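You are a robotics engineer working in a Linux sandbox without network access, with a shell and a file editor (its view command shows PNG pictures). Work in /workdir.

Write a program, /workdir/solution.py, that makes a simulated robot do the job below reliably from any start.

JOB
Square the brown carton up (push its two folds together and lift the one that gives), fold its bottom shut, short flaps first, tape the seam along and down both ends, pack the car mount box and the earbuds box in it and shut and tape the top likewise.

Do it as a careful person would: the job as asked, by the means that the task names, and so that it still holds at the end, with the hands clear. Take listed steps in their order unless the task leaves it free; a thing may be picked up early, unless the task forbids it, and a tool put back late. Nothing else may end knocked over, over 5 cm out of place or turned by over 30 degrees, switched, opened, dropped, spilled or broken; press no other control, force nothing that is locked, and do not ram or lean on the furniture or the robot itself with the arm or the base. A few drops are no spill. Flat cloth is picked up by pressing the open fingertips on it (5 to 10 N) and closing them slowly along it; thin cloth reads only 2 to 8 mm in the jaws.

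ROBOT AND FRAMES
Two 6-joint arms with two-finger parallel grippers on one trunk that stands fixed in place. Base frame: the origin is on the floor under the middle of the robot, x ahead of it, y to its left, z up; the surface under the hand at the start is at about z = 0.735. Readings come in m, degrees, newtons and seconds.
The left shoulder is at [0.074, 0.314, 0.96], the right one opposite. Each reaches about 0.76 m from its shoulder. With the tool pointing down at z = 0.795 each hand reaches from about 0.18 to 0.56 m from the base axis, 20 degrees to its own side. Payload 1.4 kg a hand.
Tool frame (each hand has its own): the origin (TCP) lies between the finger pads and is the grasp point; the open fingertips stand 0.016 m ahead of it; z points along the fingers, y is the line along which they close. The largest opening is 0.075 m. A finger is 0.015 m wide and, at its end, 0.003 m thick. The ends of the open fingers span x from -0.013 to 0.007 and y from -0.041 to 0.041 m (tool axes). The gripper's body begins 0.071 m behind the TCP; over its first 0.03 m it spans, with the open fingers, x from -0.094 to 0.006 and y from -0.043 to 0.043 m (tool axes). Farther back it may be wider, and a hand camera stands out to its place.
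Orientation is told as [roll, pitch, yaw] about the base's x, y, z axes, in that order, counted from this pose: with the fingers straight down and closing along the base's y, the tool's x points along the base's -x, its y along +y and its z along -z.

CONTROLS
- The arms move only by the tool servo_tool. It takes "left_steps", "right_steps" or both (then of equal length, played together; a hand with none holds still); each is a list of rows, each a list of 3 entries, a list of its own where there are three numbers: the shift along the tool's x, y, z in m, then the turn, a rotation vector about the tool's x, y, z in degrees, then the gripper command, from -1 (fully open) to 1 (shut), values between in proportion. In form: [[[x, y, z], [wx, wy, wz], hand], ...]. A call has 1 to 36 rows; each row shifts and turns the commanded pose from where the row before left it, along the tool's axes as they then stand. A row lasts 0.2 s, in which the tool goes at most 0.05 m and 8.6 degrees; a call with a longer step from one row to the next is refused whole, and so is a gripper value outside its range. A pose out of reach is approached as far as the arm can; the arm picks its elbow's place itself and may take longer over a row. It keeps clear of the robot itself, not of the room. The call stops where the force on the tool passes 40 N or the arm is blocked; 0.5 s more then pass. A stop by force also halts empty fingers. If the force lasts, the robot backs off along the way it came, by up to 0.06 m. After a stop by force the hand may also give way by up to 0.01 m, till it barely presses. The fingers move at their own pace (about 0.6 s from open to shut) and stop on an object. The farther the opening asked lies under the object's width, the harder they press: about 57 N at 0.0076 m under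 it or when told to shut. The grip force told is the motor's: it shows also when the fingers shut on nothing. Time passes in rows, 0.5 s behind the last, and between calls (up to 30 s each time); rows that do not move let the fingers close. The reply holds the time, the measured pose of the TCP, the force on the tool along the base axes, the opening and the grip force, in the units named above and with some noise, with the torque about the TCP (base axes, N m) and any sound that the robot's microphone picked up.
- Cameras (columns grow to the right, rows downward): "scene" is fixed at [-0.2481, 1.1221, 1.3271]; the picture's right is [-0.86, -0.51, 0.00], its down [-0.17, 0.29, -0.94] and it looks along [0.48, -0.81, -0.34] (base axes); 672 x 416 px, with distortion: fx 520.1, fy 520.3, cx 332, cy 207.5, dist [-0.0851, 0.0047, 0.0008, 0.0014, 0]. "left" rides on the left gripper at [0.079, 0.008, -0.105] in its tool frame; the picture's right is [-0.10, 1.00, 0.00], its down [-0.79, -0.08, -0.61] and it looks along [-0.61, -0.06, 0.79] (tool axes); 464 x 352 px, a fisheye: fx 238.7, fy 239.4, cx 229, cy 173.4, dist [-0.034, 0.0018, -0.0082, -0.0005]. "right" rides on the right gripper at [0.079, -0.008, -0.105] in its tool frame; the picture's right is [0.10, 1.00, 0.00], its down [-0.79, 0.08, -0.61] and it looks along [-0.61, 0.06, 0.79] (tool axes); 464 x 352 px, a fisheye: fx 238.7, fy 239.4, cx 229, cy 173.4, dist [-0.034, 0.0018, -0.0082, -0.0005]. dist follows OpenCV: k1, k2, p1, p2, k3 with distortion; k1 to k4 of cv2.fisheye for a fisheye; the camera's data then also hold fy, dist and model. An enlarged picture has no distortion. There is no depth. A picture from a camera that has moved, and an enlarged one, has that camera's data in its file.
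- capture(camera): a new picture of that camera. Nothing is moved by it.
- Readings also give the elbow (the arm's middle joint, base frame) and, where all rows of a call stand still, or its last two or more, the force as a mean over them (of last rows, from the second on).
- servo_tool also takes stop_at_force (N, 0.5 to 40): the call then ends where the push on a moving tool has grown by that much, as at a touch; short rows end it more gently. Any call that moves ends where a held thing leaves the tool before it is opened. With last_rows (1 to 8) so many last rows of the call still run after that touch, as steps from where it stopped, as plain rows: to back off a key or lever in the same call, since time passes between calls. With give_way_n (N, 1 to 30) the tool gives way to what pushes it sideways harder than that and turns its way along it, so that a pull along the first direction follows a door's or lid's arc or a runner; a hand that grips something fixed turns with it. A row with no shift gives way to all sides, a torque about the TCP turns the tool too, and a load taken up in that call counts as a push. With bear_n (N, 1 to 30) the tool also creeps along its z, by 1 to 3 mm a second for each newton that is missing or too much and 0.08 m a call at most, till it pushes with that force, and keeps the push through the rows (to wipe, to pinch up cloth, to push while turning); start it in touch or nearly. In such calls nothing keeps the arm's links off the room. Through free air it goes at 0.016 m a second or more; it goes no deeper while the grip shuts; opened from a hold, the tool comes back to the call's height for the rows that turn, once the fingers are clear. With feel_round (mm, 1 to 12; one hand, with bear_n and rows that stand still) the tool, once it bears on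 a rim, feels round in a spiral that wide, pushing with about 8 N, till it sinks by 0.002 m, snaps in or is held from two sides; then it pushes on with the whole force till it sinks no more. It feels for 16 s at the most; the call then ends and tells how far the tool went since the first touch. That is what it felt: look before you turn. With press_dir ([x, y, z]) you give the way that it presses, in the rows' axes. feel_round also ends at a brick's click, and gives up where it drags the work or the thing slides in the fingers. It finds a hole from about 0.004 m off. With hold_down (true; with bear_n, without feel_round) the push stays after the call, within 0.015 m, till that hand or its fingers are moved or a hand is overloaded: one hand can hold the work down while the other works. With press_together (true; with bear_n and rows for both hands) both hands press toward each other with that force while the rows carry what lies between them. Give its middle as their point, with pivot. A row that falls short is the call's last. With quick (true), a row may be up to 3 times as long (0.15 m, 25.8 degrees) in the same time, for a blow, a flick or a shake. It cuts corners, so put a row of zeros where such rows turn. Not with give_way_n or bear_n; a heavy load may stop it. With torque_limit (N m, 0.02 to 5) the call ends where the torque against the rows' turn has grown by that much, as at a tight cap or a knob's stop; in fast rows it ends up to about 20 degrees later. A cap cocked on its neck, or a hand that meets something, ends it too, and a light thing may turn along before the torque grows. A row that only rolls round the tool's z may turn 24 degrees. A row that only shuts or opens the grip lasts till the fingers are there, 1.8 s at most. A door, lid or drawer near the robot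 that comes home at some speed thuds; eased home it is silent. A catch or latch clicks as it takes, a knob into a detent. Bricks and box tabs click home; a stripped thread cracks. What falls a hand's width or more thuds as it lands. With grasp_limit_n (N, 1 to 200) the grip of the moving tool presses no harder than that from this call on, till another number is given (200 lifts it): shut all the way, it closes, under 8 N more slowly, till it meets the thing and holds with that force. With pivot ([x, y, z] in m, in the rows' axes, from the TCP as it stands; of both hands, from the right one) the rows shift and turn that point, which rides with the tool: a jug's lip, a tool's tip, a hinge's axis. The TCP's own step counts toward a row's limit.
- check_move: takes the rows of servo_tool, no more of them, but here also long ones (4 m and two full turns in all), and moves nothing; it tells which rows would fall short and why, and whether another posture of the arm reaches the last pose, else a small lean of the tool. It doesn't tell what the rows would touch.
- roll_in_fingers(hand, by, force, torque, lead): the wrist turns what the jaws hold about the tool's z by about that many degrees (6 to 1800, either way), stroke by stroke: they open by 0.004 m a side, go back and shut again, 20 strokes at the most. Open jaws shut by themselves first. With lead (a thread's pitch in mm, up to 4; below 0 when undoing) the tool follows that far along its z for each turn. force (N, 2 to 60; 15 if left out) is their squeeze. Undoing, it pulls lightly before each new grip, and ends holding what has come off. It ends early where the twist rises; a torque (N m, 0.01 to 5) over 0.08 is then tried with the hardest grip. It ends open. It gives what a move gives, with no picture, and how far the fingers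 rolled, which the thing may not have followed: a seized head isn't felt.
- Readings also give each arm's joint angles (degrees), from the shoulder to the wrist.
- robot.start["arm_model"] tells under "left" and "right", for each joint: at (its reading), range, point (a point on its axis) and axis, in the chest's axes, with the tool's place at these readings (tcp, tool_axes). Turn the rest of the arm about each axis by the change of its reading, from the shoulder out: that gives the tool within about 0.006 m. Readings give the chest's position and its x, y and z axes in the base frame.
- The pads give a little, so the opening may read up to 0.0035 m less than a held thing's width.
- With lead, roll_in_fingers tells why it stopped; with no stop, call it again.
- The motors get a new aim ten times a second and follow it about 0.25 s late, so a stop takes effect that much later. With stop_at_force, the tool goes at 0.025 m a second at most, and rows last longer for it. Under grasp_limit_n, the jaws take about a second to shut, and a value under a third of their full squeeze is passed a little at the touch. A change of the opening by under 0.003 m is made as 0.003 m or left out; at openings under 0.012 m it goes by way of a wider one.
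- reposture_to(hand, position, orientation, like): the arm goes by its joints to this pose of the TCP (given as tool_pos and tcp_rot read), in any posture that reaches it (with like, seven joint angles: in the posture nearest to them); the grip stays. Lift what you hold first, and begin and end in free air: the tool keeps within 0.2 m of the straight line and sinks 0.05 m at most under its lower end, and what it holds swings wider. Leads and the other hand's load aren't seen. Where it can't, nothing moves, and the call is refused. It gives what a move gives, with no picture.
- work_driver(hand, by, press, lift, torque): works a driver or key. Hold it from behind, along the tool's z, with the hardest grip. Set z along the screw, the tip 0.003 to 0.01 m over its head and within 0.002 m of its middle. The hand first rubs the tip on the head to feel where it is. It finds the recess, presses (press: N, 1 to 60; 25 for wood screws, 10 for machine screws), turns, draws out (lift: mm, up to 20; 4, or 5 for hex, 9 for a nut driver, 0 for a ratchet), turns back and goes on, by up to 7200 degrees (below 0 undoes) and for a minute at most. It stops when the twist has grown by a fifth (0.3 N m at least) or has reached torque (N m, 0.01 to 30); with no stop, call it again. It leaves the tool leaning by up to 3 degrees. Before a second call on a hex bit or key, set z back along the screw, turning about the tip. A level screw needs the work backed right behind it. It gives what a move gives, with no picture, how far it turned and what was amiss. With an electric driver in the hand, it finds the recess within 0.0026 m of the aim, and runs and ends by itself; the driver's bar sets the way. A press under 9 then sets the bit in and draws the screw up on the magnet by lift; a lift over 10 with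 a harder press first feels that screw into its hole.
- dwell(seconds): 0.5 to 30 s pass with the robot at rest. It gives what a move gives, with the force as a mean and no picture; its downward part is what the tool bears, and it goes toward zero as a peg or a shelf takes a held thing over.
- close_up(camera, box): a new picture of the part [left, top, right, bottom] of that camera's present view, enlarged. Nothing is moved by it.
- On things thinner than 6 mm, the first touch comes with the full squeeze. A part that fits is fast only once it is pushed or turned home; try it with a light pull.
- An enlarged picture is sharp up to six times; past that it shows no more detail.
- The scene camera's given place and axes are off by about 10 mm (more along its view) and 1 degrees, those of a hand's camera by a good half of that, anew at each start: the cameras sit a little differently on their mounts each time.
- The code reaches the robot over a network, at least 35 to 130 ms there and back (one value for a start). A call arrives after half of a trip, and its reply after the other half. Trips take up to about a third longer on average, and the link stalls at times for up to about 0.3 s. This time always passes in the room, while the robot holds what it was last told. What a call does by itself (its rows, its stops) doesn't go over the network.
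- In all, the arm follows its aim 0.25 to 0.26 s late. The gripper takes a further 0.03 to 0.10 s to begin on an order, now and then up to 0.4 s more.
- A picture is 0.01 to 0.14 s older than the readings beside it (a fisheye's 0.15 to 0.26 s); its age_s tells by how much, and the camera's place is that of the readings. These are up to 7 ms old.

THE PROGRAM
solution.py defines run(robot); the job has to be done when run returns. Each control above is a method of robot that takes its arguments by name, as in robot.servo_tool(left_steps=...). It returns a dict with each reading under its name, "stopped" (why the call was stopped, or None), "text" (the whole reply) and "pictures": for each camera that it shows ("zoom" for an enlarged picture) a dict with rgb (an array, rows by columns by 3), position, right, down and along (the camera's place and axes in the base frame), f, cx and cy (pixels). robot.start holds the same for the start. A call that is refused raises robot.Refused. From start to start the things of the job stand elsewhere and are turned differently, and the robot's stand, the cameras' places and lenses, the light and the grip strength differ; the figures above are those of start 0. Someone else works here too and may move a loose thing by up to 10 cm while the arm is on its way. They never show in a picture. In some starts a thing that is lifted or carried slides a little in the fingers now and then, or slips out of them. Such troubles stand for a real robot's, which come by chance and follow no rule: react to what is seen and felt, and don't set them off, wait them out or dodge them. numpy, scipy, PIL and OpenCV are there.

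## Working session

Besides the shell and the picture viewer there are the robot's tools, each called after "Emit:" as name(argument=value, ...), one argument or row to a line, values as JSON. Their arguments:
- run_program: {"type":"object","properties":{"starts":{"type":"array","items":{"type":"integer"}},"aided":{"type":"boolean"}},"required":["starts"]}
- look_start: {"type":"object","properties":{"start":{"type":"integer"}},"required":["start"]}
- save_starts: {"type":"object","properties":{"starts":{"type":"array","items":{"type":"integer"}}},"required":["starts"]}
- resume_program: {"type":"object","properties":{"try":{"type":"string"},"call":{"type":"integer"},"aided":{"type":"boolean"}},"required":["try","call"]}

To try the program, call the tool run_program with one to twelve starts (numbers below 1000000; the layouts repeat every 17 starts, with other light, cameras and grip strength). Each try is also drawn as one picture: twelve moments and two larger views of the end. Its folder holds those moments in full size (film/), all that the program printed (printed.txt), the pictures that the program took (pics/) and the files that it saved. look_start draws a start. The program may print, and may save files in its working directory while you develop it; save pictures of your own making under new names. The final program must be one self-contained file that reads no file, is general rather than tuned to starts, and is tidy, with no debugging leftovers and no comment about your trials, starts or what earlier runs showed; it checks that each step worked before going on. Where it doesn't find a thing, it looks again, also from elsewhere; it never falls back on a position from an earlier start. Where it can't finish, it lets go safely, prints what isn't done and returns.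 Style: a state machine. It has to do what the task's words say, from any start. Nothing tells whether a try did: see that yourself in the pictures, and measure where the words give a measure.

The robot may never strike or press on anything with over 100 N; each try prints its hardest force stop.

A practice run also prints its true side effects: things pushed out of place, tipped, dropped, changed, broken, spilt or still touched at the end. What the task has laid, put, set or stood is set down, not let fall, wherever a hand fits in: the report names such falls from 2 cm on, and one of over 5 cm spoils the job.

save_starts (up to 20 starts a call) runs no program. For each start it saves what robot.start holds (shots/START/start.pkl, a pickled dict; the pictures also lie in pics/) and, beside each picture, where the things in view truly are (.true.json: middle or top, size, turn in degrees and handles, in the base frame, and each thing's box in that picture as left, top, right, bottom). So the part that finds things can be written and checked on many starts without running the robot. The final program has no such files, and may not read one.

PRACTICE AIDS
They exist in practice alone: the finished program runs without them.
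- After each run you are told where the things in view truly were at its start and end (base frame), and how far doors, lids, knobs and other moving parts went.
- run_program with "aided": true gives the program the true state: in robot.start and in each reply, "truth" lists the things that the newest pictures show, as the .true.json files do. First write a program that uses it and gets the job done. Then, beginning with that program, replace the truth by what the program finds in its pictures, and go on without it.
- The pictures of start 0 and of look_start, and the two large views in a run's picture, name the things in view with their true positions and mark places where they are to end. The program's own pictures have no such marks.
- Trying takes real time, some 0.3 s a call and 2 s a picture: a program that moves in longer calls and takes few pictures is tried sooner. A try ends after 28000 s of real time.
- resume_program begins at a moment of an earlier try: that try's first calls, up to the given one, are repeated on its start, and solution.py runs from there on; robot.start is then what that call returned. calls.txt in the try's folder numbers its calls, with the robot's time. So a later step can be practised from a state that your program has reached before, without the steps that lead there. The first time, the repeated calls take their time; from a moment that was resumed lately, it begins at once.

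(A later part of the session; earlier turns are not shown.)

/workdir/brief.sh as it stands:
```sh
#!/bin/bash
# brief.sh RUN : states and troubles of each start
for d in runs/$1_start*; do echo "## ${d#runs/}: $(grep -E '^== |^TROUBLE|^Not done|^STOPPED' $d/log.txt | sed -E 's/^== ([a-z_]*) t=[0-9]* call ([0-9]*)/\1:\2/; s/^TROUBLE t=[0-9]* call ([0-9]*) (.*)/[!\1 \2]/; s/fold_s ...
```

Emit:
run_program(
  starts=[21,22,23,28,32,30,25,12,14,35,41,36],
  aided=true,
)

```text
start 21: the program ran to its end; ended at 819 s after 476 calls; force stops 0; side effects: none; picture: runs/095_start21/film.png
truly, at the start (base frame, m): brown carton middle [0.335, -0.168, 0.743], turned -101.0 degrees; car mount box middle [0.334, 0.076, 0.765], turned -123.0 degrees; brown carton inside top [0.291, -0.16, 0.819], turned -101.0 degrees; earbuds box middle [0.406, 0.219, 0.757], turned 39.0 degrees; brown carton left wall middle [0.341, -0.134, 0.749], turned to 2.0 degrees (shut 90.0, open 0.0); brown carton left bottom flap middle [0.258, -0.118, 0.749], turned to 0.0 degrees (shut 90.0, open 0.0); brown carton front bottom flap middle [0.247, -0.152, 0.743], turned to 0.0 degrees (shut 90.0, open 0.0); packing board middle [0.393, -0.18, 0.738], turned -89.0 degrees; brown carton left top flap middle [0.425, -0.149, 0.749], turned to 0.0 degrees (shut 90.0, open 0.0); brown carton front top flap middle [0.422, -0.185, 0.743], turned to 0.0 degrees (shut 90.0, open 0.0); brown carton back wall middle [0.307, -0.316, 0.752], turned to 178.0 degrees (shut 90.0, open 0.0); brown carton back bottom flap middle [0.22, -0.299, 0.752], turned to 0.0 degrees (shut 90.0, open 0.0); brown carton back top flap middle [0.394, -0.332, 0.752], turned to 0.0 degrees (shut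 90.0, open 0.0); red tape gun middle [0.391, -0.531, 0.77], turned 11.0 degrees
truly, at the end (base frame, m): brown carton middle [0.345, 0.018, 0.793], turned 89.0 degrees; car mount box middle [0.405, 0.008, 0.769], turned -91.0 degrees; earbuds box middle [0.405, 0.024, 0.809], turned 87.0 degrees; brown carton right top flap middle [0.424, 0.092, 0.851], turned to 73.6 degrees (shut 90.0, open 0.0); brown carton right wall middle [0.424, 0.129, 0.793], turned to 89.6 degrees (shut 90.0, open 0.0); packing board middle [0.393, -0.18, 0.738], turned -89.0 degrees; brown carton left wall middle [0.419, -0.095, 0.793], turned to 89.6 degrees (shut 90.0, open 0.0); brown carton left top flap middle [0.42, -0.058, 0.832], turned to 102.7 degrees (shut 90.0, open 0.0); brown carton front top flap middle [0.345, 0.018, 0.882], turned to 0.5 degrees (shut 90.0, open 0.0); red tape gun middle [0.393, -0.529, 0.77], turned 11.0 degrees; brown carton right bottom flap middle [0.424, 0.091, 0.751], turned to 96.7 degrees (shut 90.0, open 0.0); brown carton left bottom flap middle [0.42, -0.057, 0.752], turned to 98.8 degrees (shut 90.0, open 0.0); brown carton back top flap middle [0.499, 0.015, 0.882], turned to -0.3 degrees (shut 90.0, open 0.0); brown carton back wall middle [0.499, 0.015, 0.793], turned to 90.4 degrees (shut 90.0, open 0.0); brown carton back bottom flap middle [0.461, 0.016, 0.743], turned to 90.3 degrees (shut 90.0, open 0.0); short pink lead middle [0.419, 0.638, 0.737]
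truly, parts that move: brown carton left wall turns from 90 (shut) to 0 (open) degrees: 2 at the start, 2 to 135 on the way, 89.6 at the end; brown carton left bottom flap turns from 90 (shut) to 0 (open) degrees: 0 at the start, 0 to 166.7 on the way, 98.8 at the end; brown carton front bottom flap turns from 90 (shut) to 0 (open) degrees: 0 at the start, -0.5 to 91.1 on the way, 90.5 at the end; brown carton left top flap turns from 90 (shut) to 0 (open) degrees: 0 at the start, 0 to 168.2 on the way, 102.7 at the end; brown carton front top flap turns from 90 (shut) to 0 (open) degrees: 0 at the start, -0.5 to 7.1 on the way, 0.5 at the end; brown carton back wall turns from 90 (shut) to 0 (open) degrees: 178 at the start, 45 to 178 on the way, 90.4 at the end; brown carton back bottom flap turns from 90 (shut) to 0 (open) degrees: 0 at the start, -14.5 to 91 on the way, 90.3 at the end; brown carton back top flap turns from 90 (shut) to 0 (open) degrees: 0 at the start, -11.6 to 9.5 on the way, -0.3 at the end

start 22: the program ran to its end; ended at 274 s after 161 calls; force stops 0; side effects: none; picture: runs/095_start22/film.png
truly, at the start (base frame, m): brown carton middle [0.491, -0.187, 0.743], turned -61.0 degrees; car mount box middle [0.366, 0.139, 0.765], turned -159.0 degrees; brown carton inside top [0.453, -0.209, 0.819], turned -61.0 degrees; earbuds box middle [0.404, 0.02, 0.757], turned 107.0 degrees; brown carton left bottom flap middle [0.4, -0.198, 0.749], turned to 0.0 degrees (shut 90.0, open 0.0); brown carton front bottom flap middle [0.414, -0.231, 0.743], turned to 0.0 degrees (shut 90.0, open 0.0); brown carton left wall middle [0.474, -0.156, 0.749], turned to 2.0 degrees (shut 90.0, open 0.0); brown carton back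 bottom flap middle [0.488, -0.361, 0.752], turned to 0.0 degrees (shut 90.0, open 0.0); packing board middle [0.536, -0.216, 0.738], turned -91.0 degrees; brown carton back wall middle [0.565, -0.317, 0.752], turned to 178.0 degrees (shut 90.0, open 0.0); brown carton left top flap middle [0.548, -0.115, 0.749], turned to 0.0 degrees (shut 90.0, open 0.0); brown carton front top flap middle [0.569, -0.143, 0.743], turned to 0.0 degrees (shut 90.0, open 0.0); brown carton back top flap middle [0.642, -0.274, 0.752], turned to 0.0 degrees (shut 90.0, open 0.0); short pink lead middle [0.569, 0.588, 0.737]; short blue lead middle [0.569, 0.673, 0.737]; red tape gun middle [0.525, -0.566, 0.77], turned 9.0 degrees
truly, at the end (base frame, m): brown carton middle [0.382, -0.034, 0.867], turned -105.0 degrees; car mount box middle [0.398, 0.223, 0.765], turned -86.0 degrees; brown carton inside top [0.457, -0.054, 0.912], turned -105.0 degrees; earbuds box middle [0.534, 0.219, 0.757], turned 90.0 degrees; brown carton right wall middle [0.427, -0.165, 0.867], turned to 87.4 degrees (shut 90.0, open 0.0); brown carton right bottom flap middle [0.438, -0.129, 0.907], turned to 101.5 degrees (shut 90.0, open 0.0); brown carton right top flap middle [0.427, -0.165, 0.783], turned to 0.0 degrees (shut 90.0, open 0.0); brown carton front bottom flap middle [0.382, -0.034, 0.956], turned to -1.0 degrees (shut 90.0, open 0.0); brown carton back bottom flap middle [0.529, -0.079, 0.956], turned to 0.5 degrees (shut 90.0, open 0.0); brown carton back wall middle [0.529, -0.08, 0.867], turned to 92.6 degrees (shut 90.0, open 0.0); brown carton left wall middle [0.485, 0.051, 0.867], turned to 87.4 degrees (shut 90.0, open 0.0); packing board middle [0.536, -0.215, 0.738], turned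 -91.0 degrees; brown carton left bottom flap middle [0.473, 0.015, 0.908], turned to 99.2 degrees (shut 90.0, open 0.0); brown carton front top flap middle [0.383, -0.034, 0.779], turned to 1.3 degrees (shut 90.0, open 0.0); brown carton back top flap middle [0.529, -0.08, 0.779], turned to 0.3 degrees (shut 90.0, open 0.0); brown carton left top flap middle [0.484, 0.051, 0.783], turned to 1.2 degrees (shut 90.0, open 0.0)
truly, parts that move: brown carton left bottom flap turns from 90 (shut) to 0 (open) degrees: 0 at the start, 0 to 164.5 on the way, 99.2 at the end; brown carton front bottom flap turns from 90 (shut) to 0 (open) degrees: 0 at the start, -1 to 0.8 on the way, -1 at the end; brown carton left wall turns from 90 (shut) to 0 (open) degrees: 2 at the start, 2 to 135 on the way, 87.4 at the end; brown carton back bottom flap turns from 90 (shut) to 0 (open) degrees: 0 at the start, -13.6 to 7 on the way, 0.5 at the end; brown carton back wall turns from 90 (shut) to 0 (open) degrees: 178 at the start, 45 to 178 on the way, 92.6 at the end; brown carton left top flap turns from 90 (shut) to 0 (open) degrees: 0 at the start, 0 to 2.7 on the way, 1.2 at the end; brown carton front top flap turns from 90 (shut) to 0 (open) degrees: 0 at the start, 0 to 9.4 on the way, 1.3 at the end; brown carton back top flap turns from 90 (shut) to 0 (open) degrees: 0 at the start, 0 to 0.3 on the way, 0.3 at the end

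start 23: the program ran to its end; ended at 889 s after 551 calls; force stops 0; side effects: none; picture: runs/095_start23/film.png
truly, at the start (base frame, m): brown carton middle [0.494, -0.051, 0.743], turned -91.0 degrees; car mount box middle [0.302, 0.129, 0.765], turned 174.0 degrees; brown carton inside top [0.45, -0.05, 0.819], turned -91.0 degrees; earbuds box middle [0.431, 0.185, 0.757], turned 5.0 degrees; brown carton back bottom flap middle [0.402, -0.199, 0.752], turned to 0.0 degrees (shut 90.0, open 0.0); brown carton front bottom flap middle [0.405, -0.049, 0.743], turned to 0.0 degrees (shut 90.0, open 0.0); brown carton left bottom flap middle [0.41, -0.014, 0.749], turned to 0.0 degrees (shut 90.0, open 0.0); packing board middle [0.485, -0.13, 0.738], turned -90.0 degrees; brown carton back wall middle [0.491, -0.201, 0.752], turned to 178.0 degrees (shut 90.0, open 0.0); brown carton left wall middle [0.495, -0.016, 0.749], turned to 2.0 degrees (shut 90.0, open 0.0); brown carton back top flap middle [0.58, -0.203, 0.752], turned to 0.0 degrees (shut 90.0, open 0.0); brown carton front top flap middle [0.583, -0.053, 0.743], turned to 0.0 degrees (shut 90.0, open 0.0); brown carton left top flap middle [0.58, -0.018, 0.749], turned to 0.0 degrees (shut 90.0, open 0.0); short pink lead middle [0.518, 0.689, 0.737]; red tape gun middle [0.479, -0.481, 0.77], turned 10.0 degrees
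truly, at the end (base frame, m): brown carton middle [0.5, 0.005, 0.793], turned -88.0 degrees; brown carton left wall middle [0.42, 0.114, 0.793], turned to 89.2 degrees (shut 90.0, open 0.0); brown carton left top flap middle [0.421, 0.077, 0.831], turned to 103.7 degrees (shut 90.0, open 0.0); brown carton right wall middle [0.426, -0.11, 0.793], turned to 89.2 degrees (shut 90.0, open 0.0); brown carton right top flap middle [0.425, -0.072, 0.833], turned to 101.0 degrees (shut 90.0, open 0.0); red tape gun middle [0.48, -0.48, 0.77], turned 10.0 degrees; brown carton back top flap middle [0.385, 0.0, 0.844], turned to 90.7 degrees (shut 90.0, open 0.0); packing board middle [0.485, -0.13, 0.738], turned -90.0 degrees; brown carton front top flap middle [0.462, 0.004, 0.843], turned to 91.0 degrees (shut 90.0, open 0.0); brown carton back wall middle [0.346, -0.001, 0.793], turned to 90.8 degrees (shut 90.0, open 0.0)
truly, parts that move: brown carton back bottom flap turns from 90 (shut) to 0 (open) degrees: 0 at the start, -14.4 to 91 on the way, 90 at the end; brown carton front bottom flap turns from 90 (shut) to 0 (open) degrees: 0 at the start, 0 to 91 on the way, 90.2 at the end; brown carton left bottom flap turns from 90 (shut) to 0 (open) degrees: 0 at the start, 0 to 168.6 on the way, 98.7 at the end; brown carton back wall turns from 90 (shut) to 0 (open) degrees: 178 at the start, 45 to 178 on the way, 90.8 at the end; brown carton left wall turns from 90 (shut) to 0 (open) degrees: 2 at the start, 2 to 135 on the way, 89.2 at the end; brown carton back top flap turns from 90 (shut) to 0 (open) degrees: 0 at the start, -14.6 to 90.9 on the way, 90.7 at the end; brown carton front top flap turns from 90 (shut) to 0 (open) degrees: 0 at the start, -1.9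 to 91 on the way, 91 at the end; brown carton left top flap turns from 90 (shut) to 0 (open) degrees: 0 at the start, 0 to 168.2 on the way, 103.7 at the end

start 28: the program ran to its end; ended at 894 s after 543 calls; force stops 0; side effects: none; picture: runs/095_start28/film.png
truly, at the start (base frame, m): brown carton middle [0.402, 0.007, 0.743], turned -86.0 degrees; car mount box middle [0.302, 0.176, 0.765], turned -105.0 degrees; brown carton inside top [0.357, 0.003, 0.819], turned -86.0 degrees; earbuds box middle [0.517, 0.202, 0.757], turned -61.0 degrees; brown carton back bottom flap middle [0.324, -0.149, 0.752], turned to 0.0 degrees (shut 90.0, open 0.0); brown carton front bottom flap middle [0.313, 0.0, 0.743], turned to 0.0 degrees (shut 90.0, open 0.0); brown carton left bottom flap middle [0.315, 0.035, 0.749], turned to 0.0 degrees (shut 90.0, open 0.0); brown carton back wall middle [0.413, -0.143, 0.752], turned to 178.0 degrees (shut 90.0, open 0.0); brown carton left wall middle [0.399, 0.042, 0.749], turned to 2.0 degrees (shut 90.0, open 0.0); packing board middle [0.435, -0.145, 0.738], turned -90.0 degrees; brown carton back top flap middle [0.502, -0.136, 0.752], turned to 0.0 degrees (shut 90.0, open 0.0); brown carton front top flap middle [0.491, 0.013, 0.743], turned to 0.0 degrees (shut 90.0, open 0.0); brown carton left top flap middle [0.484, 0.048, 0.749], turned to 0.0 degrees (shut 90.0, open 0.0); short pink lead middle [0.469, 0.638, 0.737]; short blue lead middle [0.469, 0.723, 0.737]; narrow pink plug middle [0.552, 0.619, 0.739], turned -90.0 degrees
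truly, at the end (base frame, m): brown carton middle [0.51, 0.007, 0.793], turned -88.0 degrees; brown carton left wall middle [0.43, 0.115, 0.793], turned to 88.7 degrees (shut 90.0, open 0.0); brown carton right wall middle [0.436, -0.109, 0.793], turned to 88.7 degrees (shut 90.0, open 0.0); brown carton left top flap middle [0.432, 0.077, 0.832], turned to 102.0 degrees (shut 90.0, open 0.0); brown carton right top flap middle [0.435, -0.071, 0.833], turned to 100.6 degrees (shut 90.0, open 0.0); packing board middle [0.435, -0.145, 0.738], turned -90.0 degrees; red tape gun middle [0.433, -0.494, 0.77], turned 10.0 degrees; brown carton back top flap middle [0.395, 0.0, 0.844], turned to 90.8 degrees (shut 90.0, open 0.0); brown carton back wall middle [0.357, -0.001, 0.793], turned to 91.3 degrees (shut 90.0, open 0.0); brown carton front top flap middle [0.472, 0.005, 0.843], turned to 90.8 degrees (shut 90.0, open 0.0); short pink lead middle [0.469, 0.638, 0.737]; narrow pink plug middle [0.552, 0.619, 0.739], turned -90.0 degrees
truly, parts that move: brown carton back bottom flap turns from 90 (shut) to 0 (open) degrees: 0 at the start, -14.5 to 91 on the way, 90 at the end; brown carton front bottom flap turns from 90 (shut) to 0 (open) degrees: 0 at the start, -0.7 to 90.8 on the way, 90 at the end; brown carton left bottom flap turns from 90 (shut) to 0 (open) degrees: 0 at the start, 0 to 167.1 on the way, 97.9 at the end; brown carton back wall turns from 90 (shut) to 0 (open) degrees: 178 at the start, 45 to 178 on the way, 91.3 at the end; brown carton left wall turns from 90 (shut) to 0 (open) degrees: 2 at the start, 2 to 135 on the way, 88.7 at the end; brown carton back top flap turns from 90 (shut) to 0 (open) degrees: 0 at the start, -13.5 to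 90.8 on the way, 90.8 at the end; brown carton front top flap turns from 90 (shut) to 0 (open) degrees: 0 at the start, -3.1 to 90.9 on the way, 90.8 at the end; brown carton left top flap turns from 90 (shut) to 0 (open) degrees: 0 at the start, 0 to 168.3 on the way, 102 at the end

start 32: the program ran to its end; ended at 1065 s after 667 calls; force stops 3, the hardest at 52 N; side effects: none; picture: runs/095_start32/film.png
truly, at the start (base frame, m): brown carton middle [0.418, -0.184, 0.743], turned -80.0 degrees; car mount box middle [0.355, 0.022, 0.765], turned 37.0 degrees; brown carton inside top [0.374, -0.191, 0.819], turned -80.0 degrees; earbuds box middle [0.466, 0.079, 0.757], turned 21.0 degrees; brown carton front bottom flap middle [0.331, -0.199, 0.743], turned to 0.0 degrees (shut 90.0, open 0.0); brown carton left bottom flap middle [0.329, -0.163, 0.749], turned to 0.0 degrees (shut 90.0, open 0.0); brown carton back bottom flap middle [0.356, -0.347, 0.752], turned to 0.0 degrees (shut 90.0, open 0.0); brown carton left wall middle [0.413, -0.149, 0.749], turned to 2.0 degrees (shut 90.0, open 0.0); brown carton back wall middle [0.443, -0.332, 0.752], turned to 178.0 degrees (shut 90.0, open 0.0); packing board middle [0.445, -0.228, 0.738], turned -90.0 degrees; short pink lead middle [0.469, 0.588, 0.737]; brown carton left top flap middle [0.496, -0.135, 0.749], turned to 0.0 degrees (shut 90.0, open 0.0); brown carton front top flap middle [0.506, -0.169, 0.743], turned to 0.0 degrees (shut 90.0, open 0.0); brown carton back top flap middle [0.531, -0.317, 0.752], turned to 0.0 degrees (shut 90.0, open 0.0); narrow pink plug middle [0.552, 0.569, 0.739], turned -90.0 degrees; short blue lead middle [0.469, 0.673, 0.737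]
truly, at the end (base frame, m): brown carton middle [0.496, -0.008, 0.793], turned -89.0 degrees; brown carton left wall middle [0.416, 0.102, 0.793], turned to 89.8 degrees (shut 90.0, open 0.0); brown carton left top flap middle [0.417, 0.065, 0.832], turned to 101.9 degrees (shut 90.0, open 0.0); brown carton right wall middle [0.421, -0.122, 0.793], turned to 89.8 degrees (shut 90.0, open 0.0); packing board middle [0.445, -0.228, 0.738], turned -90.0 degrees; brown carton right top flap middle [0.421, -0.084, 0.833], turned to 101.5 degrees (shut 90.0, open 0.0); brown carton back top flap middle [0.38, -0.011, 0.843], turned to 91.0 degrees (shut 90.0, open 0.0); brown carton back wall middle [0.342, -0.012, 0.793], turned to 90.2 degrees (shut 90.0, open 0.0); brown carton front top flap middle [0.458, -0.009, 0.843], turned to 91.0 degrees (shut 90.0, open 0.0); red tape gun middle [0.435, -0.578, 0.77], turned 11.0 degrees; short pink lead middle [0.469, 0.588, 0.737]; narrow pink plug middle [0.552, 0.569, 0.739], turned -90.0 degrees
truly, parts that move: brown carton front bottom flap turns from 90 (shut) to 0 (open) degrees: 0 at the start, -0.8 to 91.1 on the way, 90.3 at the end; brown carton left bottom flap turns from 90 (shut) to 0 (open) degrees: 0 at the start, -0.1 to 167.7 on the way, 98.3 at the end; brown carton back bottom flap turns from 90 (shut) to 0 (open) degrees: 0 at the start, -14 to 91.1 on the way, 90 at the end; brown carton left wall turns from 90 (shut) to 0 (open) degrees: 2 at the start, 2 to 135 on the way, 89.8 at the end; brown carton back wall turns from 90 (shut) to 0 (open) degrees: 178 at the start, 45 to 178 on the way, 90.2 at the end; brown carton left top flap turns from 90 (shut) to 0 (open) degrees: 0 at the start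, -0.1 to 168 on the way, 101.9 at the end; brown carton front top flap turns from 90 (shut) to 0 (open) degrees: 0 at the start, -4.2 to 91.1 on the way, 91 at the end; brown carton back top flap turns from 90 (shut) to 0 (open) degrees: 0 at the start, -11.9 to 91.1 on the way, 91 at the end

start 30: the program ran to its end; ended at 1064 s after 672 calls; force stops 0; side effects: none; picture: runs/095_start30/film.png
truly, at the start (base frame, m): brown carton middle [0.487, -0.161, 0.743], turned -89.0 degrees; car mount box middle [0.374, 0.132, 0.765], turned -52.0 degrees; brown carton inside top [0.443, -0.162, 0.819], turned -89.0 degrees; earbuds box middle [0.58, 0.041, 0.757], turned -157.0 degrees; brown carton back bottom flap middle [0.4, -0.312, 0.752], turned to 0.0 degrees (shut 90.0, open 0.0); brown carton front bottom flap middle [0.399, -0.162, 0.743], turned to 0.0 degrees (shut 90.0, open 0.0); brown carton left bottom flap middle [0.402, -0.127, 0.749], turned to 0.0 degrees (shut 90.0, open 0.0); brown carton back wall middle [0.489, -0.311, 0.752], turned to 178.0 degrees (shut 90.0, open 0.0); brown carton left wall middle [0.487, -0.126, 0.749], turned to 2.0 degrees (shut 90.0, open 0.0); packing board middle [0.538, -0.236, 0.738], turned -89.0 degrees; brown carton back top flap middle [0.578, -0.31, 0.752], turned to 0.0 degrees (shut 90.0, open 0.0); brown carton front top flap middle [0.576, -0.16, 0.743], turned to 0.0 degrees (shut 90.0, open 0.0); brown carton left top flap middle [0.572, -0.125, 0.749], turned to 0.0 degrees (shut 90.0, open 0.0)
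truly, at the end (base frame, m): brown carton middle [0.514, 0.004, 0.793], turned -86.0 degrees; brown carton right wall middle [0.445, -0.115, 0.793], turned to 88.4 degrees (shut 90.0, open 0.0); brown carton right top flap middle [0.442, -0.078, 0.833], turned to 100.1 degrees (shut 90.0, open 0.0); brown carton left wall middle [0.43, 0.108, 0.793], turned to 88.4 degrees (shut 90.0, open 0.0); brown carton left top flap middle [0.434, 0.071, 0.831], turned to 103.3 degrees (shut 90.0, open 0.0); packing board middle [0.538, -0.236, 0.738], turned -89.0 degrees; brown carton back top flap middle [0.399, -0.008, 0.844], turned to 90.5 degrees (shut 90.0, open 0.0); brown carton back wall middle [0.361, -0.011, 0.793], turned to 91.6 degrees (shut 90.0, open 0.0); brown carton front top flap middle [0.476, 0.001, 0.844], turned to 90.8 degrees (shut 90.0, open 0.0); brown carton front bottom flap middle [0.476, 0.001, 0.743], turned to 90.0 degrees (shut 90.0, open 0.0); short pink lead middle [0.569, 0.538, 0.737]; red tape gun middle [0.542, -0.589, 0.77], turned 9.0 degrees
truly, parts that move: brown carton back bottom flap turns from 90 (shut) to 0 (open) degrees: 0 at the start, -14.4 to 90.8 on the way, 90 at the end; brown carton front bottom flap turns from 90 (shut) to 0 (open) degrees: 0 at the start, -1.5 to 90.7 on the way, 90 at the end; brown carton left bottom flap turns from 90 (shut) to 0 (open) degrees: 0 at the start, 0 to 167.1 on the way, 97.9 at the end; brown carton back wall turns from 90 (shut) to 0 (open) degrees: 178 at the start, 45 to 178 on the way, 91.6 at the end; brown carton left wall turns from 90 (shut) to 0 (open) degrees: 2 at the start, 2 to 135 on the way, 88.4 at the end; brown carton back top flap turns from 90 (shut) to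 0 (open) degrees: 0 at the start, -12.7 to 90.7 on the way, 90.5 at the end; brown carton front top flap turns from 90 (shut) to 0 (open) degrees: 0 at the start, -1.4 to 90.9 on the way, 90.8 at the end; brown carton left top flap turns from 90 (shut) to 0 (open) degrees: 0 at the start, 0 to 168.3 on the way, 103.3 at the end

start 25: the program ran to its end; ended at 1124 s after 666 calls; force stops 0; side effects: none; picture: runs/095_start25/film.png
truly, at the start (base frame, m): brown carton middle [0.475, 0.018, 0.743], turned -83.0 degrees; car mount box middle [0.473, 0.197, 0.765], turned -72.0 degrees; brown carton inside top [0.431, 0.012, 0.819], turned -83.0 degrees; earbuds box middle [0.594, 0.204, 0.757], turned 74.0 degrees; brown carton back bottom flap middle [0.405, -0.142, 0.752], turned to 0.0 degrees (shut 90.0, open 0.0); brown carton front bottom flap middle [0.387, 0.007, 0.743], turned to 0.0 degrees (shut 90.0, open 0.0); brown carton left bottom flap middle [0.386, 0.042, 0.749], turned to 0.0 degrees (shut 90.0, open 0.0); brown carton back wall middle [0.493, -0.131, 0.752], turned to 178.0 degrees (shut 90.0, open 0.0); brown carton left wall middle [0.471, 0.053, 0.749], turned to 2.0 degrees (shut 90.0, open 0.0); packing board middle [0.531, -0.126, 0.738], turned -89.0 degrees; brown carton back top flap middle [0.581, -0.121, 0.752], turned to 0.0 degrees (shut 90.0, open 0.0); brown carton front top flap middle [0.563, 0.028, 0.743], turned to 0.0 degrees (shut 90.0, open 0.0); brown carton left top flap middle [0.555, 0.063, 0.749], turned to 0.0 degrees (shut 90.0, open 0.0)
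truly, at the end (base frame, m): brown carton middle [0.506, 0.002, 0.793], turned -88.0 degrees; red tape gun middle [0.497, -0.432, 0.79], turned 96.0 degrees; brown carton right wall middle [0.433, -0.112, 0.793], turned to 90.0 degrees (shut 90.0, open 0.0); brown carton right top flap middle [0.432, -0.075, 0.831], turned to 103.1 degrees (shut 90.0, open 0.0); brown carton left wall middle [0.426, 0.111, 0.793], turned to 90.0 degrees (shut 90.0, open 0.0); brown carton left top flap middle [0.427, 0.074, 0.832], turned to 102.6 degrees (shut 90.0, open 0.0); brown carton back top flap middle [0.391, -0.002, 0.843], turned to 90.8 degrees (shut 90.0, open 0.0); brown carton back wall middle [0.353, -0.003, 0.793], turned to 90.0 degrees (shut 90.0, open 0.0); brown carton front top flap middle [0.468, 0.001, 0.843], turned to 91.1 degrees (shut 90.0, open 0.0); packing board middle [0.532, -0.126, 0.738], turned -89.0 degrees
truly, parts that move: brown carton back bottom flap turns from 90 (shut) to 0 (open) degrees: 0 at the start, -14.8 to 91.1 on the way, 90 at the end; brown carton front bottom flap turns from 90 (shut) to 0 (open) degrees: 0 at the start, -0.3 to 91 on the way, 90 at the end; brown carton left bottom flap turns from 90 (shut) to 0 (open) degrees: 0 at the start, 0 to 167.2 on the way, 98 at the end; brown carton back wall turns from 90 (shut) to 0 (open) degrees: 178 at the start, 45 to 178 on the way, 90 at the end; brown carton left wall turns from 90 (shut) to 0 (open) degrees: 2 at the start, 2 to 135 on the way, 90 at the end; brown carton back top flap turns from 90 (shut) to 0 (open) degrees: 0 at the start, -12.4 to 91.1 on the way, 90.8 at the end; brown carton front top flap turns from 90 (shut) to 0 (open) degrees: 0 at the start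, -2.5 to 91.2 on the way, 91.1 at the end; brown carton left top flap turns from 90 (shut) to 0 (open) degrees: 0 at the start, 0 to 167.4 on the way, 102.6 at the end

start 12: the program ran to its end; ended at 830 s after 484 calls; force stops 1, the hardest at 40 N; side effects: none; picture: runs/095_start12/film.png
truly, at the start (base frame, m): brown carton middle [0.327, -0.257, 0.743], turned -14.0 degrees; car mount box middle [0.261, 0.039, 0.765], turned 18.0 degrees; brown carton inside top [0.316, -0.3, 0.819], turned -14.0 degrees; earbuds box middle [0.416, -0.012, 0.757], turned -47.0 degrees; brown carton left bottom flap middle [0.272, -0.331, 0.749], turned to 0.0 degrees (shut 90.0, open 0.0); brown carton front bottom flap middle [0.305, -0.343, 0.743], turned to 0.0 degrees (shut 90.0, open 0.0); brown carton left wall middle [0.293, -0.249, 0.749], turned to 2.0 degrees (shut 90.0, open 0.0); packing board middle [0.387, -0.32, 0.738], turned -89.0 degrees; brown carton left top flap middle [0.313, -0.166, 0.749], turned to 0.0 degrees (shut 90.0, open 0.0); brown carton front top flap middle [0.348, -0.171, 0.743], turned to 0.0 degrees (shut 90.0, open 0.0); short pink lead middle [0.418, 0.488, 0.737]; brown carton back bottom flap middle [0.451, -0.38, 0.752], turned to 0.0 degrees (shut 90.0, open 0.0); brown carton back wall middle [0.472, -0.293, 0.752], turned to 178.0 degrees (shut 90.0, open 0.0); narrow pink plug middle [0.502, 0.469, 0.739], turned -90.0 degrees; brown carton back top flap middle [0.494, -0.207, 0.752], turned to 0.0 degrees (shut 90.0, open 0.0); wide pink plug middle [0.501, 0.509, 0.739], turned -90.0 degrees
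truly, at the end (base frame, m): brown carton middle [0.367, -0.023, 0.793], turned 89.0 degrees; earbuds box middle [0.434, -0.015, 0.809], turned -92.0 degrees; packing board middle [0.387, -0.32, 0.738], turned -89.0 degrees; brown carton left wall middle [0.442, -0.137, 0.793], turned to 90.2 degrees (shut 90.0, open 0.0); brown carton left top flap middle [0.443, -0.1, 0.831], turned to 103.4 degrees (shut 90.0, open 0.0); brown carton front top flap middle [0.367, -0.023, 0.882], turned to 0.7 degrees (shut 90.0, open 0.0); brown carton right wall middle [0.445, 0.087, 0.793], turned to 90.2 degrees (shut 90.0, open 0.0); brown carton right top flap middle [0.444, 0.05, 0.832], turned to 102.8 degrees (shut 90.0, open 0.0); short pink lead middle [0.418, 0.488, 0.737]; brown carton left bottom flap middle [0.443, -0.099, 0.752], turned to 98.4 degrees (shut 90.0, open 0.0); narrow pink plug middle [0.502, 0.469, 0.739], turned -90.0 degrees; brown carton back top flap middle [0.519, -0.026, 0.882], turned to 1.2 degrees (shut 90.0, open 0.0); wide pink plug middle [0.501, 0.509, 0.739], turned -90.0 degrees; short blue lead middle [0.418, 0.573, 0.737]; brown carton back wall middle [0.52, -0.026, 0.793], turned to 89.8 degrees (shut 90.0, open 0.0); narrow blue plug middle [0.502, 0.554, 0.739], turned -90.0 degrees
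truly, parts that move: brown carton left bottom flap turns from 90 (shut) to 0 (open) degrees: 0 at the start, 0 to 167.7 on the way, 98.4 at the end; brown carton front bottom flap turns from 90 (shut) to 0 (open) degrees: 0 at the start, -0.3 to 91.1 on the way, 90.4 at the end; brown carton left wall turns from 90 (shut) to 0 (open) degrees: 2 at the start, 2 to 135 on the way, 90.2 at the end; brown carton left top flap turns from 90 (shut) to 0 (open) degrees: 0 at the start, 0 to 169.3 on the way, 103.4 at the end; brown carton front top flap turns from 90 (shut) to 0 (open) degrees: 0 at the start, -2.2 to 9.3 on the way, 0.7 at the end; brown carton back bottom flap turns from 90 (shut) to 0 (open) degrees: 0 at the start, -15.6 to 91.1 on the way, 90.2 at the end; brown carton back wall turns from 90 (shut) to 0 (open) degrees: 178 at the start, 45 to 178 on the way, 89.8 at the end; brown carton back top flap turns from 90 (shut) to 0 (open) degrees: 0 at the start, -12 to 7.3 on the way, 1.2 at the end

start 14: the program ran to its end; ended at 943 s after 553 calls; force stops 0; side effects: none; picture: runs/095_start14/film.png
truly, at the start (base frame, m): brown carton middle [0.368, -0.108, 0.743], turned -85.0 degrees; car mount box middle [0.334, 0.151, 0.765], turned -102.0 degrees; brown carton inside top [0.323, -0.111, 0.819], turned -85.0 degrees; earbuds box middle [0.473, 0.083, 0.757], turned 105.0 degrees; brown carton left bottom flap middle [0.28, -0.08, 0.749], turned to 0.0 degrees (shut 90.0, open 0.0); brown carton front bottom flap middle [0.279, -0.115, 0.743], turned to 0.0 degrees (shut 90.0, open 0.0); brown carton left wall middle [0.365, -0.073, 0.749], turned to 2.0 degrees (shut 90.0, open 0.0); brown carton back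 bottom flap middle [0.292, -0.265, 0.752], turned to 0.0 degrees (shut 90.0, open 0.0); brown carton back wall middle [0.38, -0.257, 0.752], turned to 178.0 degrees (shut 90.0, open 0.0); brown carton left top flap middle [0.449, -0.066, 0.749], turned to 0.0 degrees (shut 90.0, open 0.0); brown carton front top flap middle [0.456, -0.1, 0.743], turned to 0.0 degrees (shut 90.0, open 0.0); packing board middle [0.435, -0.246, 0.738], turned -91.0 degrees; brown carton back top flap middle [0.469, -0.25, 0.752], turned to 0.0 degrees (shut 90.0, open 0.0); short pink lead middle [0.468, 0.538, 0.737]; short blue lead middle [0.468, 0.623, 0.737]; narrow pink plug middle [0.552, 0.519, 0.739], turned -90.0 degrees
truly, at the end (base frame, m): brown carton middle [0.49, 0.004, 0.793], turned -88.0 degrees; packing board middle [0.436, -0.246, 0.738], turned -91.0 degrees; brown carton left wall middle [0.41, 0.113, 0.793], turned to 89.7 degrees (shut 90.0, open 0.0); brown carton right wall middle [0.416, -0.11, 0.793], turned to 89.7 degrees (shut 90.0, open 0.0); brown carton left top flap middle [0.411, 0.076, 0.832], turned to 101.8 degrees (shut 90.0, open 0.0); brown carton right top flap middle [0.415, -0.073, 0.833], turned to 100.7 degrees (shut 90.0, open 0.0); brown carton back top flap middle [0.375, 0.0, 0.843], turned to 90.9 degrees (shut 90.0, open 0.0); brown carton back wall middle [0.336, -0.001, 0.793], turned to 90.3 degrees (shut 90.0, open 0.0); brown carton front top flap middle [0.452, 0.003, 0.843], turned to 91.0 degrees (shut 90.0, open 0.0); short pink lead middle [0.468, 0.538, 0.737]; red tape gun middle [0.445, -0.598, 0.77], turned 10.0 degrees; narrow pink plug middle [0.552, 0.519, 0.739], turned -90.0 degrees; wide pink plug middle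 [0.551, 0.559, 0.739], turned -90.0 degrees; short blue lead middle [0.468, 0.623, 0.737]; narrow blue plug middle [0.552, 0.604, 0.739], turned -90.0 degrees
truly, parts that move: brown carton left bottom flap turns from 90 (shut) to 0 (open) degrees: 0 at the start, 0 to 166.6 on the way, 97.7 at the end; brown carton front bottom flap turns from 90 (shut) to 0 (open) degrees: 0 at the start, 0 to 91.1 on the way, 90.2 at the end; brown carton left wall turns from 90 (shut) to 0 (open) degrees: 2 at the start, 2 to 135 on the way, 89.7 at the end; brown carton back bottom flap turns from 90 (shut) to 0 (open) degrees: 0 at the start, -15 to 91 on the way, 90 at the end; brown carton back wall turns from 90 (shut) to 0 (open) degrees: 178 at the start, 45 to 178 on the way, 90.3 at the end; brown carton left top flap turns from 90 (shut) to 0 (open) degrees: 0 at the start, 0 to 167.4 on the way, 101.8 at the end; brown carton front top flap turns from 90 (shut) to 0 (open) degrees: 0 at the start, -2.6 to 91.1 on the way, 91 at the end; brown carton back top flap turns from 90 (shut) to 0 (open) degrees: 0 at the start, -12.6 to 91 on the way, 90.9 at the end

start 35: the program ran to its end; ended at 545 s after 297 calls; force stops 0; side effects: none; picture: runs/095_start35/film.png
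truly, at the start (base frame, m): brown carton middle [0.494, -0.053, 0.743], turned -80.0 degrees; car mount box middle [0.368, 0.131, 0.765], turned 159.0 degrees; brown carton inside top [0.45, -0.06, 0.819], turned -80.0 degrees; earbuds box middle [0.564, 0.207, 0.757], turned -107.0 degrees; brown carton back bottom flap middle [0.432, -0.216, 0.752], turned to 0.0 degrees (shut 90.0, open 0.0); brown carton right bottom flap middle [0.442, -0.25, 0.745], turned to -0.0 degrees (shut 90.0, open 0.0); brown carton front bottom flap middle [0.407, -0.068, 0.743], turned to 0.0 degrees (shut 90.0, open 0.0); brown carton left bottom flap middle [0.405, -0.033, 0.749], turned to 0.0 degrees (shut 90.0, open 0.0); brown carton back wall middle [0.52, -0.201, 0.752], turned to 178.0 degrees (shut 90.0, open 0.0); brown carton right wall middle [0.526, -0.236, 0.745], turned to 2.0 degrees (shut 90.0, open 0.0); packing board middle [0.543, -0.145, 0.738], turned -90.0 degrees; brown carton left wall middle [0.488, -0.018, 0.749], turned to 2.0 degrees (shut 90.0, open 0.0); brown carton back top flap middle [0.607, -0.186, 0.752], turned to 0.0 degrees (shut 90.0, open 0.0); brown carton right top flap middle [0.609, -0.221, 0.745], turned to -0.0 degrees (shut 90.0, open 0.0); brown carton front top flap middle [0.582, -0.038, 0.743], turned to 0.0 degrees (shut 90.0, open 0.0); short pink lead middle [0.569, 0.638, 0.737]
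truly, at the end (base frame, m): brown carton middle [0.365, -0.01, 0.867], turned -81.0 degrees; car mount box middle [0.378, 0.225, 0.765], turned -90.0 degrees; earbuds box middle [0.55, 0.231, 0.757], turned 180.0 degrees; red tape gun middle [0.461, -0.384, 0.79], turned 84.0 degrees; brown carton left wall middle [0.424, 0.114, 0.867], turned to 91.5 degrees (shut 90.0, open 0.0); brown carton right wall middle [0.458, -0.107, 0.867], turned to 91.5 degrees (shut 90.0, open 0.0); brown carton left bottom flap middle [0.431, 0.077, 0.906], turned to 101.9 degrees (shut 90.0, open 0.0); brown carton right bottom flap middle [0.451, -0.07, 0.907], turned to 100.6 degrees (shut 90.0, open 0.0); brown carton left top flap middle [0.425, 0.113, 0.783], turned to 1.0 degrees (shut 90.0, open 0.0); brown carton right top flap middle [0.458, -0.107, 0.783], turned to 0.0 degrees (shut 90.0, open 0.0); brown carton front bottom flap middle [0.396, -0.006, 0.941], turned to 53.6 degrees (shut 90.0, open 0.0); brown carton back bottom flap middle [0.486, 0.012, 0.941], turned to 53.8 degrees (shut 90.0, open 0.0); brown carton front top flap middle [0.366, -0.01, 0.779], turned to 0.8 degrees (shut 90.0, open 0.0); packing board middle [0.543, -0.145, 0.738], turned -90.0 degrees; brown carton back wall middle [0.517, 0.017, 0.867], turned to 88.5 degrees (shut 90.0, open 0.0); brown carton back top flap middle [0.516, 0.017, 0.779], turned to 1.3 degrees (shut 90.0, open 0.0)
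truly, parts that move: brown carton back bottom flap turns from 90 (shut) to 0 (open) degrees: 0 at the start, -14.9 to 91.1 on the way, 53.8 at the end; brown carton right bottom flap turns from 90 (shut) to 0 (open) degrees: -0 at the start, -0 to 166.9 on the way, 100.6 at the end; brown carton front bottom flap turns from 90 (shut) to 0 (open) degrees: 0 at the start, 0 to 90.9 on the way, 53.6 at the end; brown carton left bottom flap turns from 90 (shut) to 0 (open) degrees: 0 at the start, 0 to 167.9 on the way, 101.9 at the end; brown carton back wall turns from 90 (shut) to 0 (open) degrees: 178 at the start, 45 to 178 on the way, 88.5 at the end; brown carton right wall turns from 90 (shut) to 0 (open) degrees: 2 at the start, 2 to 135 on the way, 91.5 at the end; brown carton left wall turns from 90 (shut) to 0 (open) degrees: 2 at the start, 2 to 135 on the way, 91.5 at the end; brown carton back top flap turns from 90 (shut) to 0 (open) degrees: 0 at the start, -0.2 to 5.3 on the way, 1.3 at the end

start 41: the program ran to its end; ended at 873 s after 534 calls; force stops 0; side effects: none; picture: runs/095_start41/film.png
truly, at the start (base frame, m): brown carton middle [0.486, -0.017, 0.743], turned -90.0 degrees; car mount box middle [0.583, 0.193, 0.765], turned 132.0 degrees; brown carton inside top [0.441, -0.017, 0.819], turned -90.0 degrees; earbuds box middle [0.436, 0.303, 0.757], turned 115.0 degrees; red tape gun middle [0.533, -0.443, 0.77], turned 10.0 degrees; short pink lead middle [0.569, 0.688, 0.737]; brown carton back bottom flap middle [0.398, -0.167, 0.752], turned to 0.0 degrees (shut 90.0, open 0.0); short blue lead middle [0.569, 0.773, 0.737]; brown carton back wall middle [0.487, -0.167, 0.752], turned to 178.0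 degrees (shut 90.0, open 0.0); narrow pink plug middle [0.652, 0.669, 0.739], turned -90.0 degrees; wide pink plug middle [0.651, 0.709, 0.739], turned -90.0 degrees
truly, at the end (base frame, m): brown carton middle [0.51, -0.003, 0.793], turned -90.0 degrees; brown carton right wall middle [0.434, -0.116, 0.793], turned to 89.7 degrees (shut 90.0, open 0.0); brown carton left wall middle [0.433, 0.108, 0.793], turned to 89.7 degrees (shut 90.0, open 0.0); brown carton right top flap middle [0.434, -0.078, 0.833], turned to 101.2 degrees (shut 90.0, open 0.0); brown carton left top flap middle [0.433, 0.071, 0.832], turned to 102.0 degrees (shut 90.0, open 0.0); red tape gun middle [0.535, -0.441, 0.77], turned 12.0 degrees; brown carton back top flap middle [0.395, -0.004, 0.843], turned to 90.9 degrees (shut 90.0, open 0.0); brown carton back wall middle [0.357, -0.005, 0.793], turned to 90.3 degrees (shut 90.0, open 0.0); brown carton front top flap middle [0.472, -0.003, 0.843], turned to 91.0 degrees (shut 90.0, open 0.0); packing board middle [0.537, -0.092, 0.738], turned -90.0 degrees
truly, parts that move: brown carton back bottom flap turns from 90 (shut) to 0 (open) degrees: 0 at the start, -13.5 to 91.1 on the way, 90 at the end; brown carton back wall turns from 90 (shut) to 0 (open) degrees: 178 at the start, 45 to 178 on the way, 90.3 at the end; brown carton back top flap turns from 90 (shut) to 0 (open) degrees: 0 at the start, -12 to 91.1 on the way, 90.9 at the end; brown carton front top flap turns from 90 (shut) to 0 (open) degrees: 0 at the start, -2.5 to 91.1 on the way, 91 at the end; brown carton front bottom flap turns from 90 (shut) to 0 (open) degrees: 0 at the start, -0.7 to 91.1 on the way, 90.3 at the end; brown carton left wall turns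 from 90 (shut) to 0 (open) degrees: 2 at the start, 2 to 135 on the way, 89.7 at the end; brown carton left top flap turns from 90 (shut) to 0 (open) degrees: 0 at the start, 0 to 167.7 on the way, 102 at the end; brown carton left bottom flap turns from 90 (shut) to 0 (open) degrees: 0 at the start, 0 to 167.5 on the way, 98.2 at the end

start 36: the program ran to its end; ended at 679 s after 352 calls; force stops 0; side effects: none; picture: runs/095_start36/film.png
truly, at the start (base frame, m): brown carton middle [0.44, -0.005, 0.743], turned -91.0 degrees; car mount box middle [0.344, 0.224, 0.765], turned 51.0 degrees; brown carton inside top [0.395, -0.004, 0.819], turned -91.0 degrees; earbuds box middle [0.566, 0.289, 0.757], turned 146.0 degrees; red tape gun middle [0.478, -0.431, 0.77], turned 9.0 degrees; brown carton right bottom flap middle [0.352, -0.188, 0.745], turned to -0.0 degrees (shut 90.0, open 0.0); brown carton back bottom flap middle [0.349, -0.153, 0.752], turned to 0.0 degrees (shut 90.0, open 0.0); brown carton back wall middle [0.438, -0.155, 0.752], turned to 178.0 degrees (shut 90.0, open 0.0); short pink lead middle [0.518, 0.689, 0.737]; brown carton back top flap middle [0.527, -0.156, 0.752], turned to 0.0 degrees (shut 90.0, open 0.0)
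truly, at the end (base frame, m): brown carton middle [0.518, -0.006, 0.867], turned 94.0 degrees; car mount box middle [0.347, 0.269, 0.765], turned 90.0 degrees; brown carton inside top [0.442, -0.011, 0.912], turned 94.0 degrees; earbuds box middle [0.554, 0.296, 0.757], turned 150.0 degrees; red tape gun middle [0.437, -0.366, 0.79], turned 84.0 degrees; brown carton left wall middle [0.449, -0.123, 0.867], turned to 90.6 degrees (shut 90.0, open 0.0); brown carton right wall middle [0.434, 0.1, 0.867], turned to 90.6 degrees (shut 90.0, open 0.0); brown carton left bottom flap middle [0.446, -0.086, 0.907], turned to 100.3 degrees (shut 90.0, open 0.0); brown carton right bottom flap middle [0.437, 0.063, 0.906], turned to 102.3 degrees (shut 90.0, open 0.0); brown carton left top flap middle [0.449, -0.123, 0.783], turned to 0.9 degrees (shut 90.0, open 0.0); brown carton right top flap middle [0.434, 0.1, 0.783], turned to 0.0 degrees (shut 90.0, open 0.0); brown carton back bottom flap middle [0.403, -0.015, 0.918], turned to 90.8 degrees (shut 90.0, open 0.0); brown carton back wall middle [0.365, -0.018, 0.867], turned to 89.4 degrees (shut 90.0, open 0.0); brown carton front bottom flap middle [0.48, -0.008, 0.918], turned to 90.9 degrees (shut 90.0, open 0.0); brown carton back top flap middle [0.364, -0.018, 0.779], turned to -1.2 degrees (shut 90.0, open 0.0); packing board middle [0.489, -0.081, 0.738], turned -91.0 degrees
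truly, parts that move: brown carton right bottom flap turns from 90 (shut) to 0 (open) degrees: -0 at the start, -0 to 168.5 on the way, 102.3 at the end; brown carton back bottom flap turns from 90 (shut) to 0 (open) degrees: 0 at the start, -15.5 to 90.9 on the way, 90.8 at the end; brown carton back wall turns from 90 (shut) to 0 (open) degrees: 178 at the start, 45 to 178 on the way, 89.4 at the end; brown carton back top flap turns from 90 (shut) to 0 (open) degrees: 0 at the start, -1.5 to 5.2 on the way, -1.2 at the end; brown carton front top flap turns from 90 (shut) to 0 (open) degrees: 0 at the start, -2.8 to 7.3 on the way, 1.7 at the end; brown carton left top flap turns from 90 (shut) to 0 (open) degrees: 0 at the start, 0 to 2.8 on the way, 0.9 at the end; brown carton left wall turns from 90 (shut) to 0 (open) degrees: 2 at the start, 2 to 135 on the way, 90.6 at the end; brown carton front bottom flap turns from 90 (shut) to 0 (open) degrees: 0 at the start, -0.5 to 91 on the way, 90.9 at the end
```

```bash
cd /workdir; ./brief.sh 095; for s in 21 22 12 35 36 25; do echo "### $s"; tail -4 runs/095_start$s/log.txt | cut -c1-200; done
```

```text
## 095_start12:   pf:52 square:87 ease:102 tip_up:113 true_up:125 fs:134 fl:143 turn_gun:164 tape:183 spin:235 tape:256 turn_over:308 tip_up:316 pack:328 pack:360 fs:392 fs:407 fs:422 STOPPED 752.5 stopped in row 15 (right hand): the force on the tool pa fs:437 [!453 the short flaps do not go down] return_gun:460 GAVE UP end:479 
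## 095_start14:   pf:52 square:71 ease:87 tip_up:98 true_up:110 fs:119 fl:128 turn_gun:149 tape:168 spin:220 tape:241 turn_over:293 tip_up:301 pack:313 pack:345 fs:377 fl:386 tape:408 spin:461 tape:482 return_gun:534 end:553 
## 095_start21:   pf:35 square:70 ease:85 tip_up:96 true_up:108 fs:117 fl:126 turn_gun:146 tape:165 spin:217 tape:238 turn_over:290 tip_up:298 pack:310 pack:342 fs:384 [!393 the short flaps do not go down] fs:403 [!412 the short flaps do not go down] fs:422 [!431 the short flaps do not go down] fs:441 [!450 the short flaps do not go down] return_gun:457 GAVE UP end:476 
## 095_start22:   pf:52 square:71 ease:85 tip_up:96 true_up:108 fs:117 fs:133 [!133 the left hand does not reach [ 0.58 -0.02  1.02]] fs:143 [!143 the left hand does not reach [ 0.59 -0.02  1.02]] fs:153 [!153 the left hand does not reach [ 0.59 -0.02  1.02]] GAVE UP end:160 
## 095_start23:   pf:62 square:73 ease:88 tip_up:99 true_up:111 fs:120 fl:129 turn_gun:150 tape:169 spin:221 tape:242 turn_over:294 tip_up:302 pack:314 pack:346 fs:378 fl:387 tape:407 spin:459 tape:480 return_gun:532 end:551 
## 095_start25:   pf:52 square:63 ease:77 tip_up:88 true_up:100 fs:109 fl:118 turn_gun:138 tape:157 STOPPED 296.8 stopped in row 4 (right hand): the held thing left the t [!172 stopped in row 4 (right hand): the held thing left the tool; the tape:188 spin:242 tape:277 turn_over:329 tip_up:337 pack:349 pack:381 fs:413 fl:422 tape:443 [!488 a pose was out of reach] spin:500 tape:521 [!540 the tape gun has slid in the fingers] tape:567 STOPPED 943.9 stopped in row 16 (right hand): the held thing left the  [!585 stopped in row 16 (right hand): the held thing left the tool; th tape:601 [!614 the tape gun is not found] tape:630 [!643 the tape gun is not found] return_gun:650 [!659 the tape gun is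 not found] GAVE UP end:666 
## 095_start28:   pf:52 square:63 ease:77 tip_up:88 true_up:100 fs:109 fl:118 turn_gun:139 tape:158 spin:210 tape:231 turn_over:283 tip_up:291 pack:303 pack:335 fs:367 fl:376 tape:399 spin:451 tape:472 return_gun:524 end:543 
## 095_start30:   pf:52 square:71 ease:86 tip_up:97 true_up:109 fs:118 fl:127 turn_gun:149 tape:195 spin:247 tape:289 [!345 the tape has not stuck] tape:361 turn_over:413 tip_up:421 pack:433 pack:465 fs:497 fl:506 tape:528 spin:580 tape:601 return_gun:653 end:672 
## 095_start32:   pf:52 square:71 STOPPED 110.7 stopped in row 1 (right hand): the force on the tool pas [!82 stopped in row 1 (right hand): the force on the tool passed its l pf:92 square:103 ease:115 tip_up:126 true_up:138 fs:147 fl:156 turn_gun:177 tape:196 spin:248 tape:269 turn_over:321 tip_up:329 pack:341 STOPPED 603.3 stopped in row 1 (left hand): the force on the tool pass [!354 stopped in row 1 (left hand): the force on the tool passed its l  STOPPED 621.0 stopped in row 1 (left hand): the force on the tool pass [!369 stopped in row 1 (left hand): the force on the tool passed its l  pack:393 [!412 the left hand is held up]  pack:430 pack:462 fs:494 fl:503 tape:523 spin:575 tape:596 return_gun:648 end:667 
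## 095_start35:   pf:52 square:63 ease:77 tip_up:88 true_up:100 fs:109 fl:118 turn_gun:140 tape:159 [!176 the tape gun has slid in the fingers] STOPPED 303.6 stopped in row 1 (right hand): the held thing left the t tape:203 [!216 the tape gun is not found] tape:232 [!245 the tape gun is not found] tape:261 [!274 the tape gun is not found] return_gun:281 [!290 the tape gun is not found] GAVE UP end:297 
## 095_start36:   pf:52 square:55 ease:70 tip_up:81 true_up:93 fs:102 fl:111 turn_gun:132 tape:151 spin:203 tape:224 STOPPED 424.6 stopped in row 5 (right hand): the held thing left the t [!242 stopped in row 5 (right hand): the held thing left the tool; the tape:258 [!271 the tape gun is not found] tape:287 [!300 the tape gun is not found] tape:316 [!329 the tape gun is not found] return_gun:336 [!345 the tape gun is not found] GAVE UP end:352 
## 095_start41:   pf:35 square:54 ease:69 tip_up:80 true_up:92 fs:101 fl:110 turn_gun:132 tape:151 spin:203 tape:224 turn_over:276 tip_up:284 pack:296 pack:328 fs:360 fl:369 tape:389 spin:441 tape:462 return_gun:515 end:534 
### 21
  spot #464 tape gun [ 0.387 -0.436 56.234] ([0.386, -0.442, 0.77], 55.0)
  spot #475 tape gun [ 0.31  -0.564 11.708] ([0.304, -0.564, 0.77], 11.0)
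Not done: stuck at "fold_short_flaps", with 2 of 4 seam ends taped and 2 of 2 boxes packed.
== end t=819 call 476
### 22
fold_short_flaps: the left hand does not reach [ 0.59 -0.02  1.02]
!! reach left [0.355 0.101 1.129] [  0. -32. -60.] [ 29.  12.  54.  86.  74. -27.] 1.9
Not done: stuck at "fold_short_flaps", with 0 of 4 seam ends taped and 0 of 2 boxes packed.
== end t=274 call 160
### 12
  spot #467 tape gun [ 0.391 -0.442 55.263] ([0.393, -0.446, 0.77], 54.0)
  spot #478 tape gun [ 0.299 -0.709 12.4  ] ([0.296, -0.705, 0.77], 11.0)
Not done: stuck at "fold_short_flaps", with 2 of 4 seam ends taped and 2 of 2 boxes packed.
== end t=830 call 479
### 35
  spot #290 tape gun None ([0.452, -0.477, 0.773], 84.0)
TROUBLE t=527 call 290 the tape gun is not found
Not done: stuck at "tape", with 0 of 4 seam ends taped and 0 of 2 boxes packed.
== end t=545 call 297
### 36
  spot #345 tape gun None ([0.428, -0.459, 0.773], 84.0)
TROUBLE t=661 call 345 the tape gun is not found
Not done: stuck at "tape", with 1 of 4 seam ends taped and 0 of 2 boxes packed.
== end t=679 call 352
### 25
  spot #659 tape gun None ([0.506, -0.525, 0.773], 96.0)
TROUBLE t=1107 call 659 the tape gun is not found
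Not done: stuck at "tape", with 3 of 4 seam ends taped and 2 of 2 boxes packed.
== end t=1124 call 666
```

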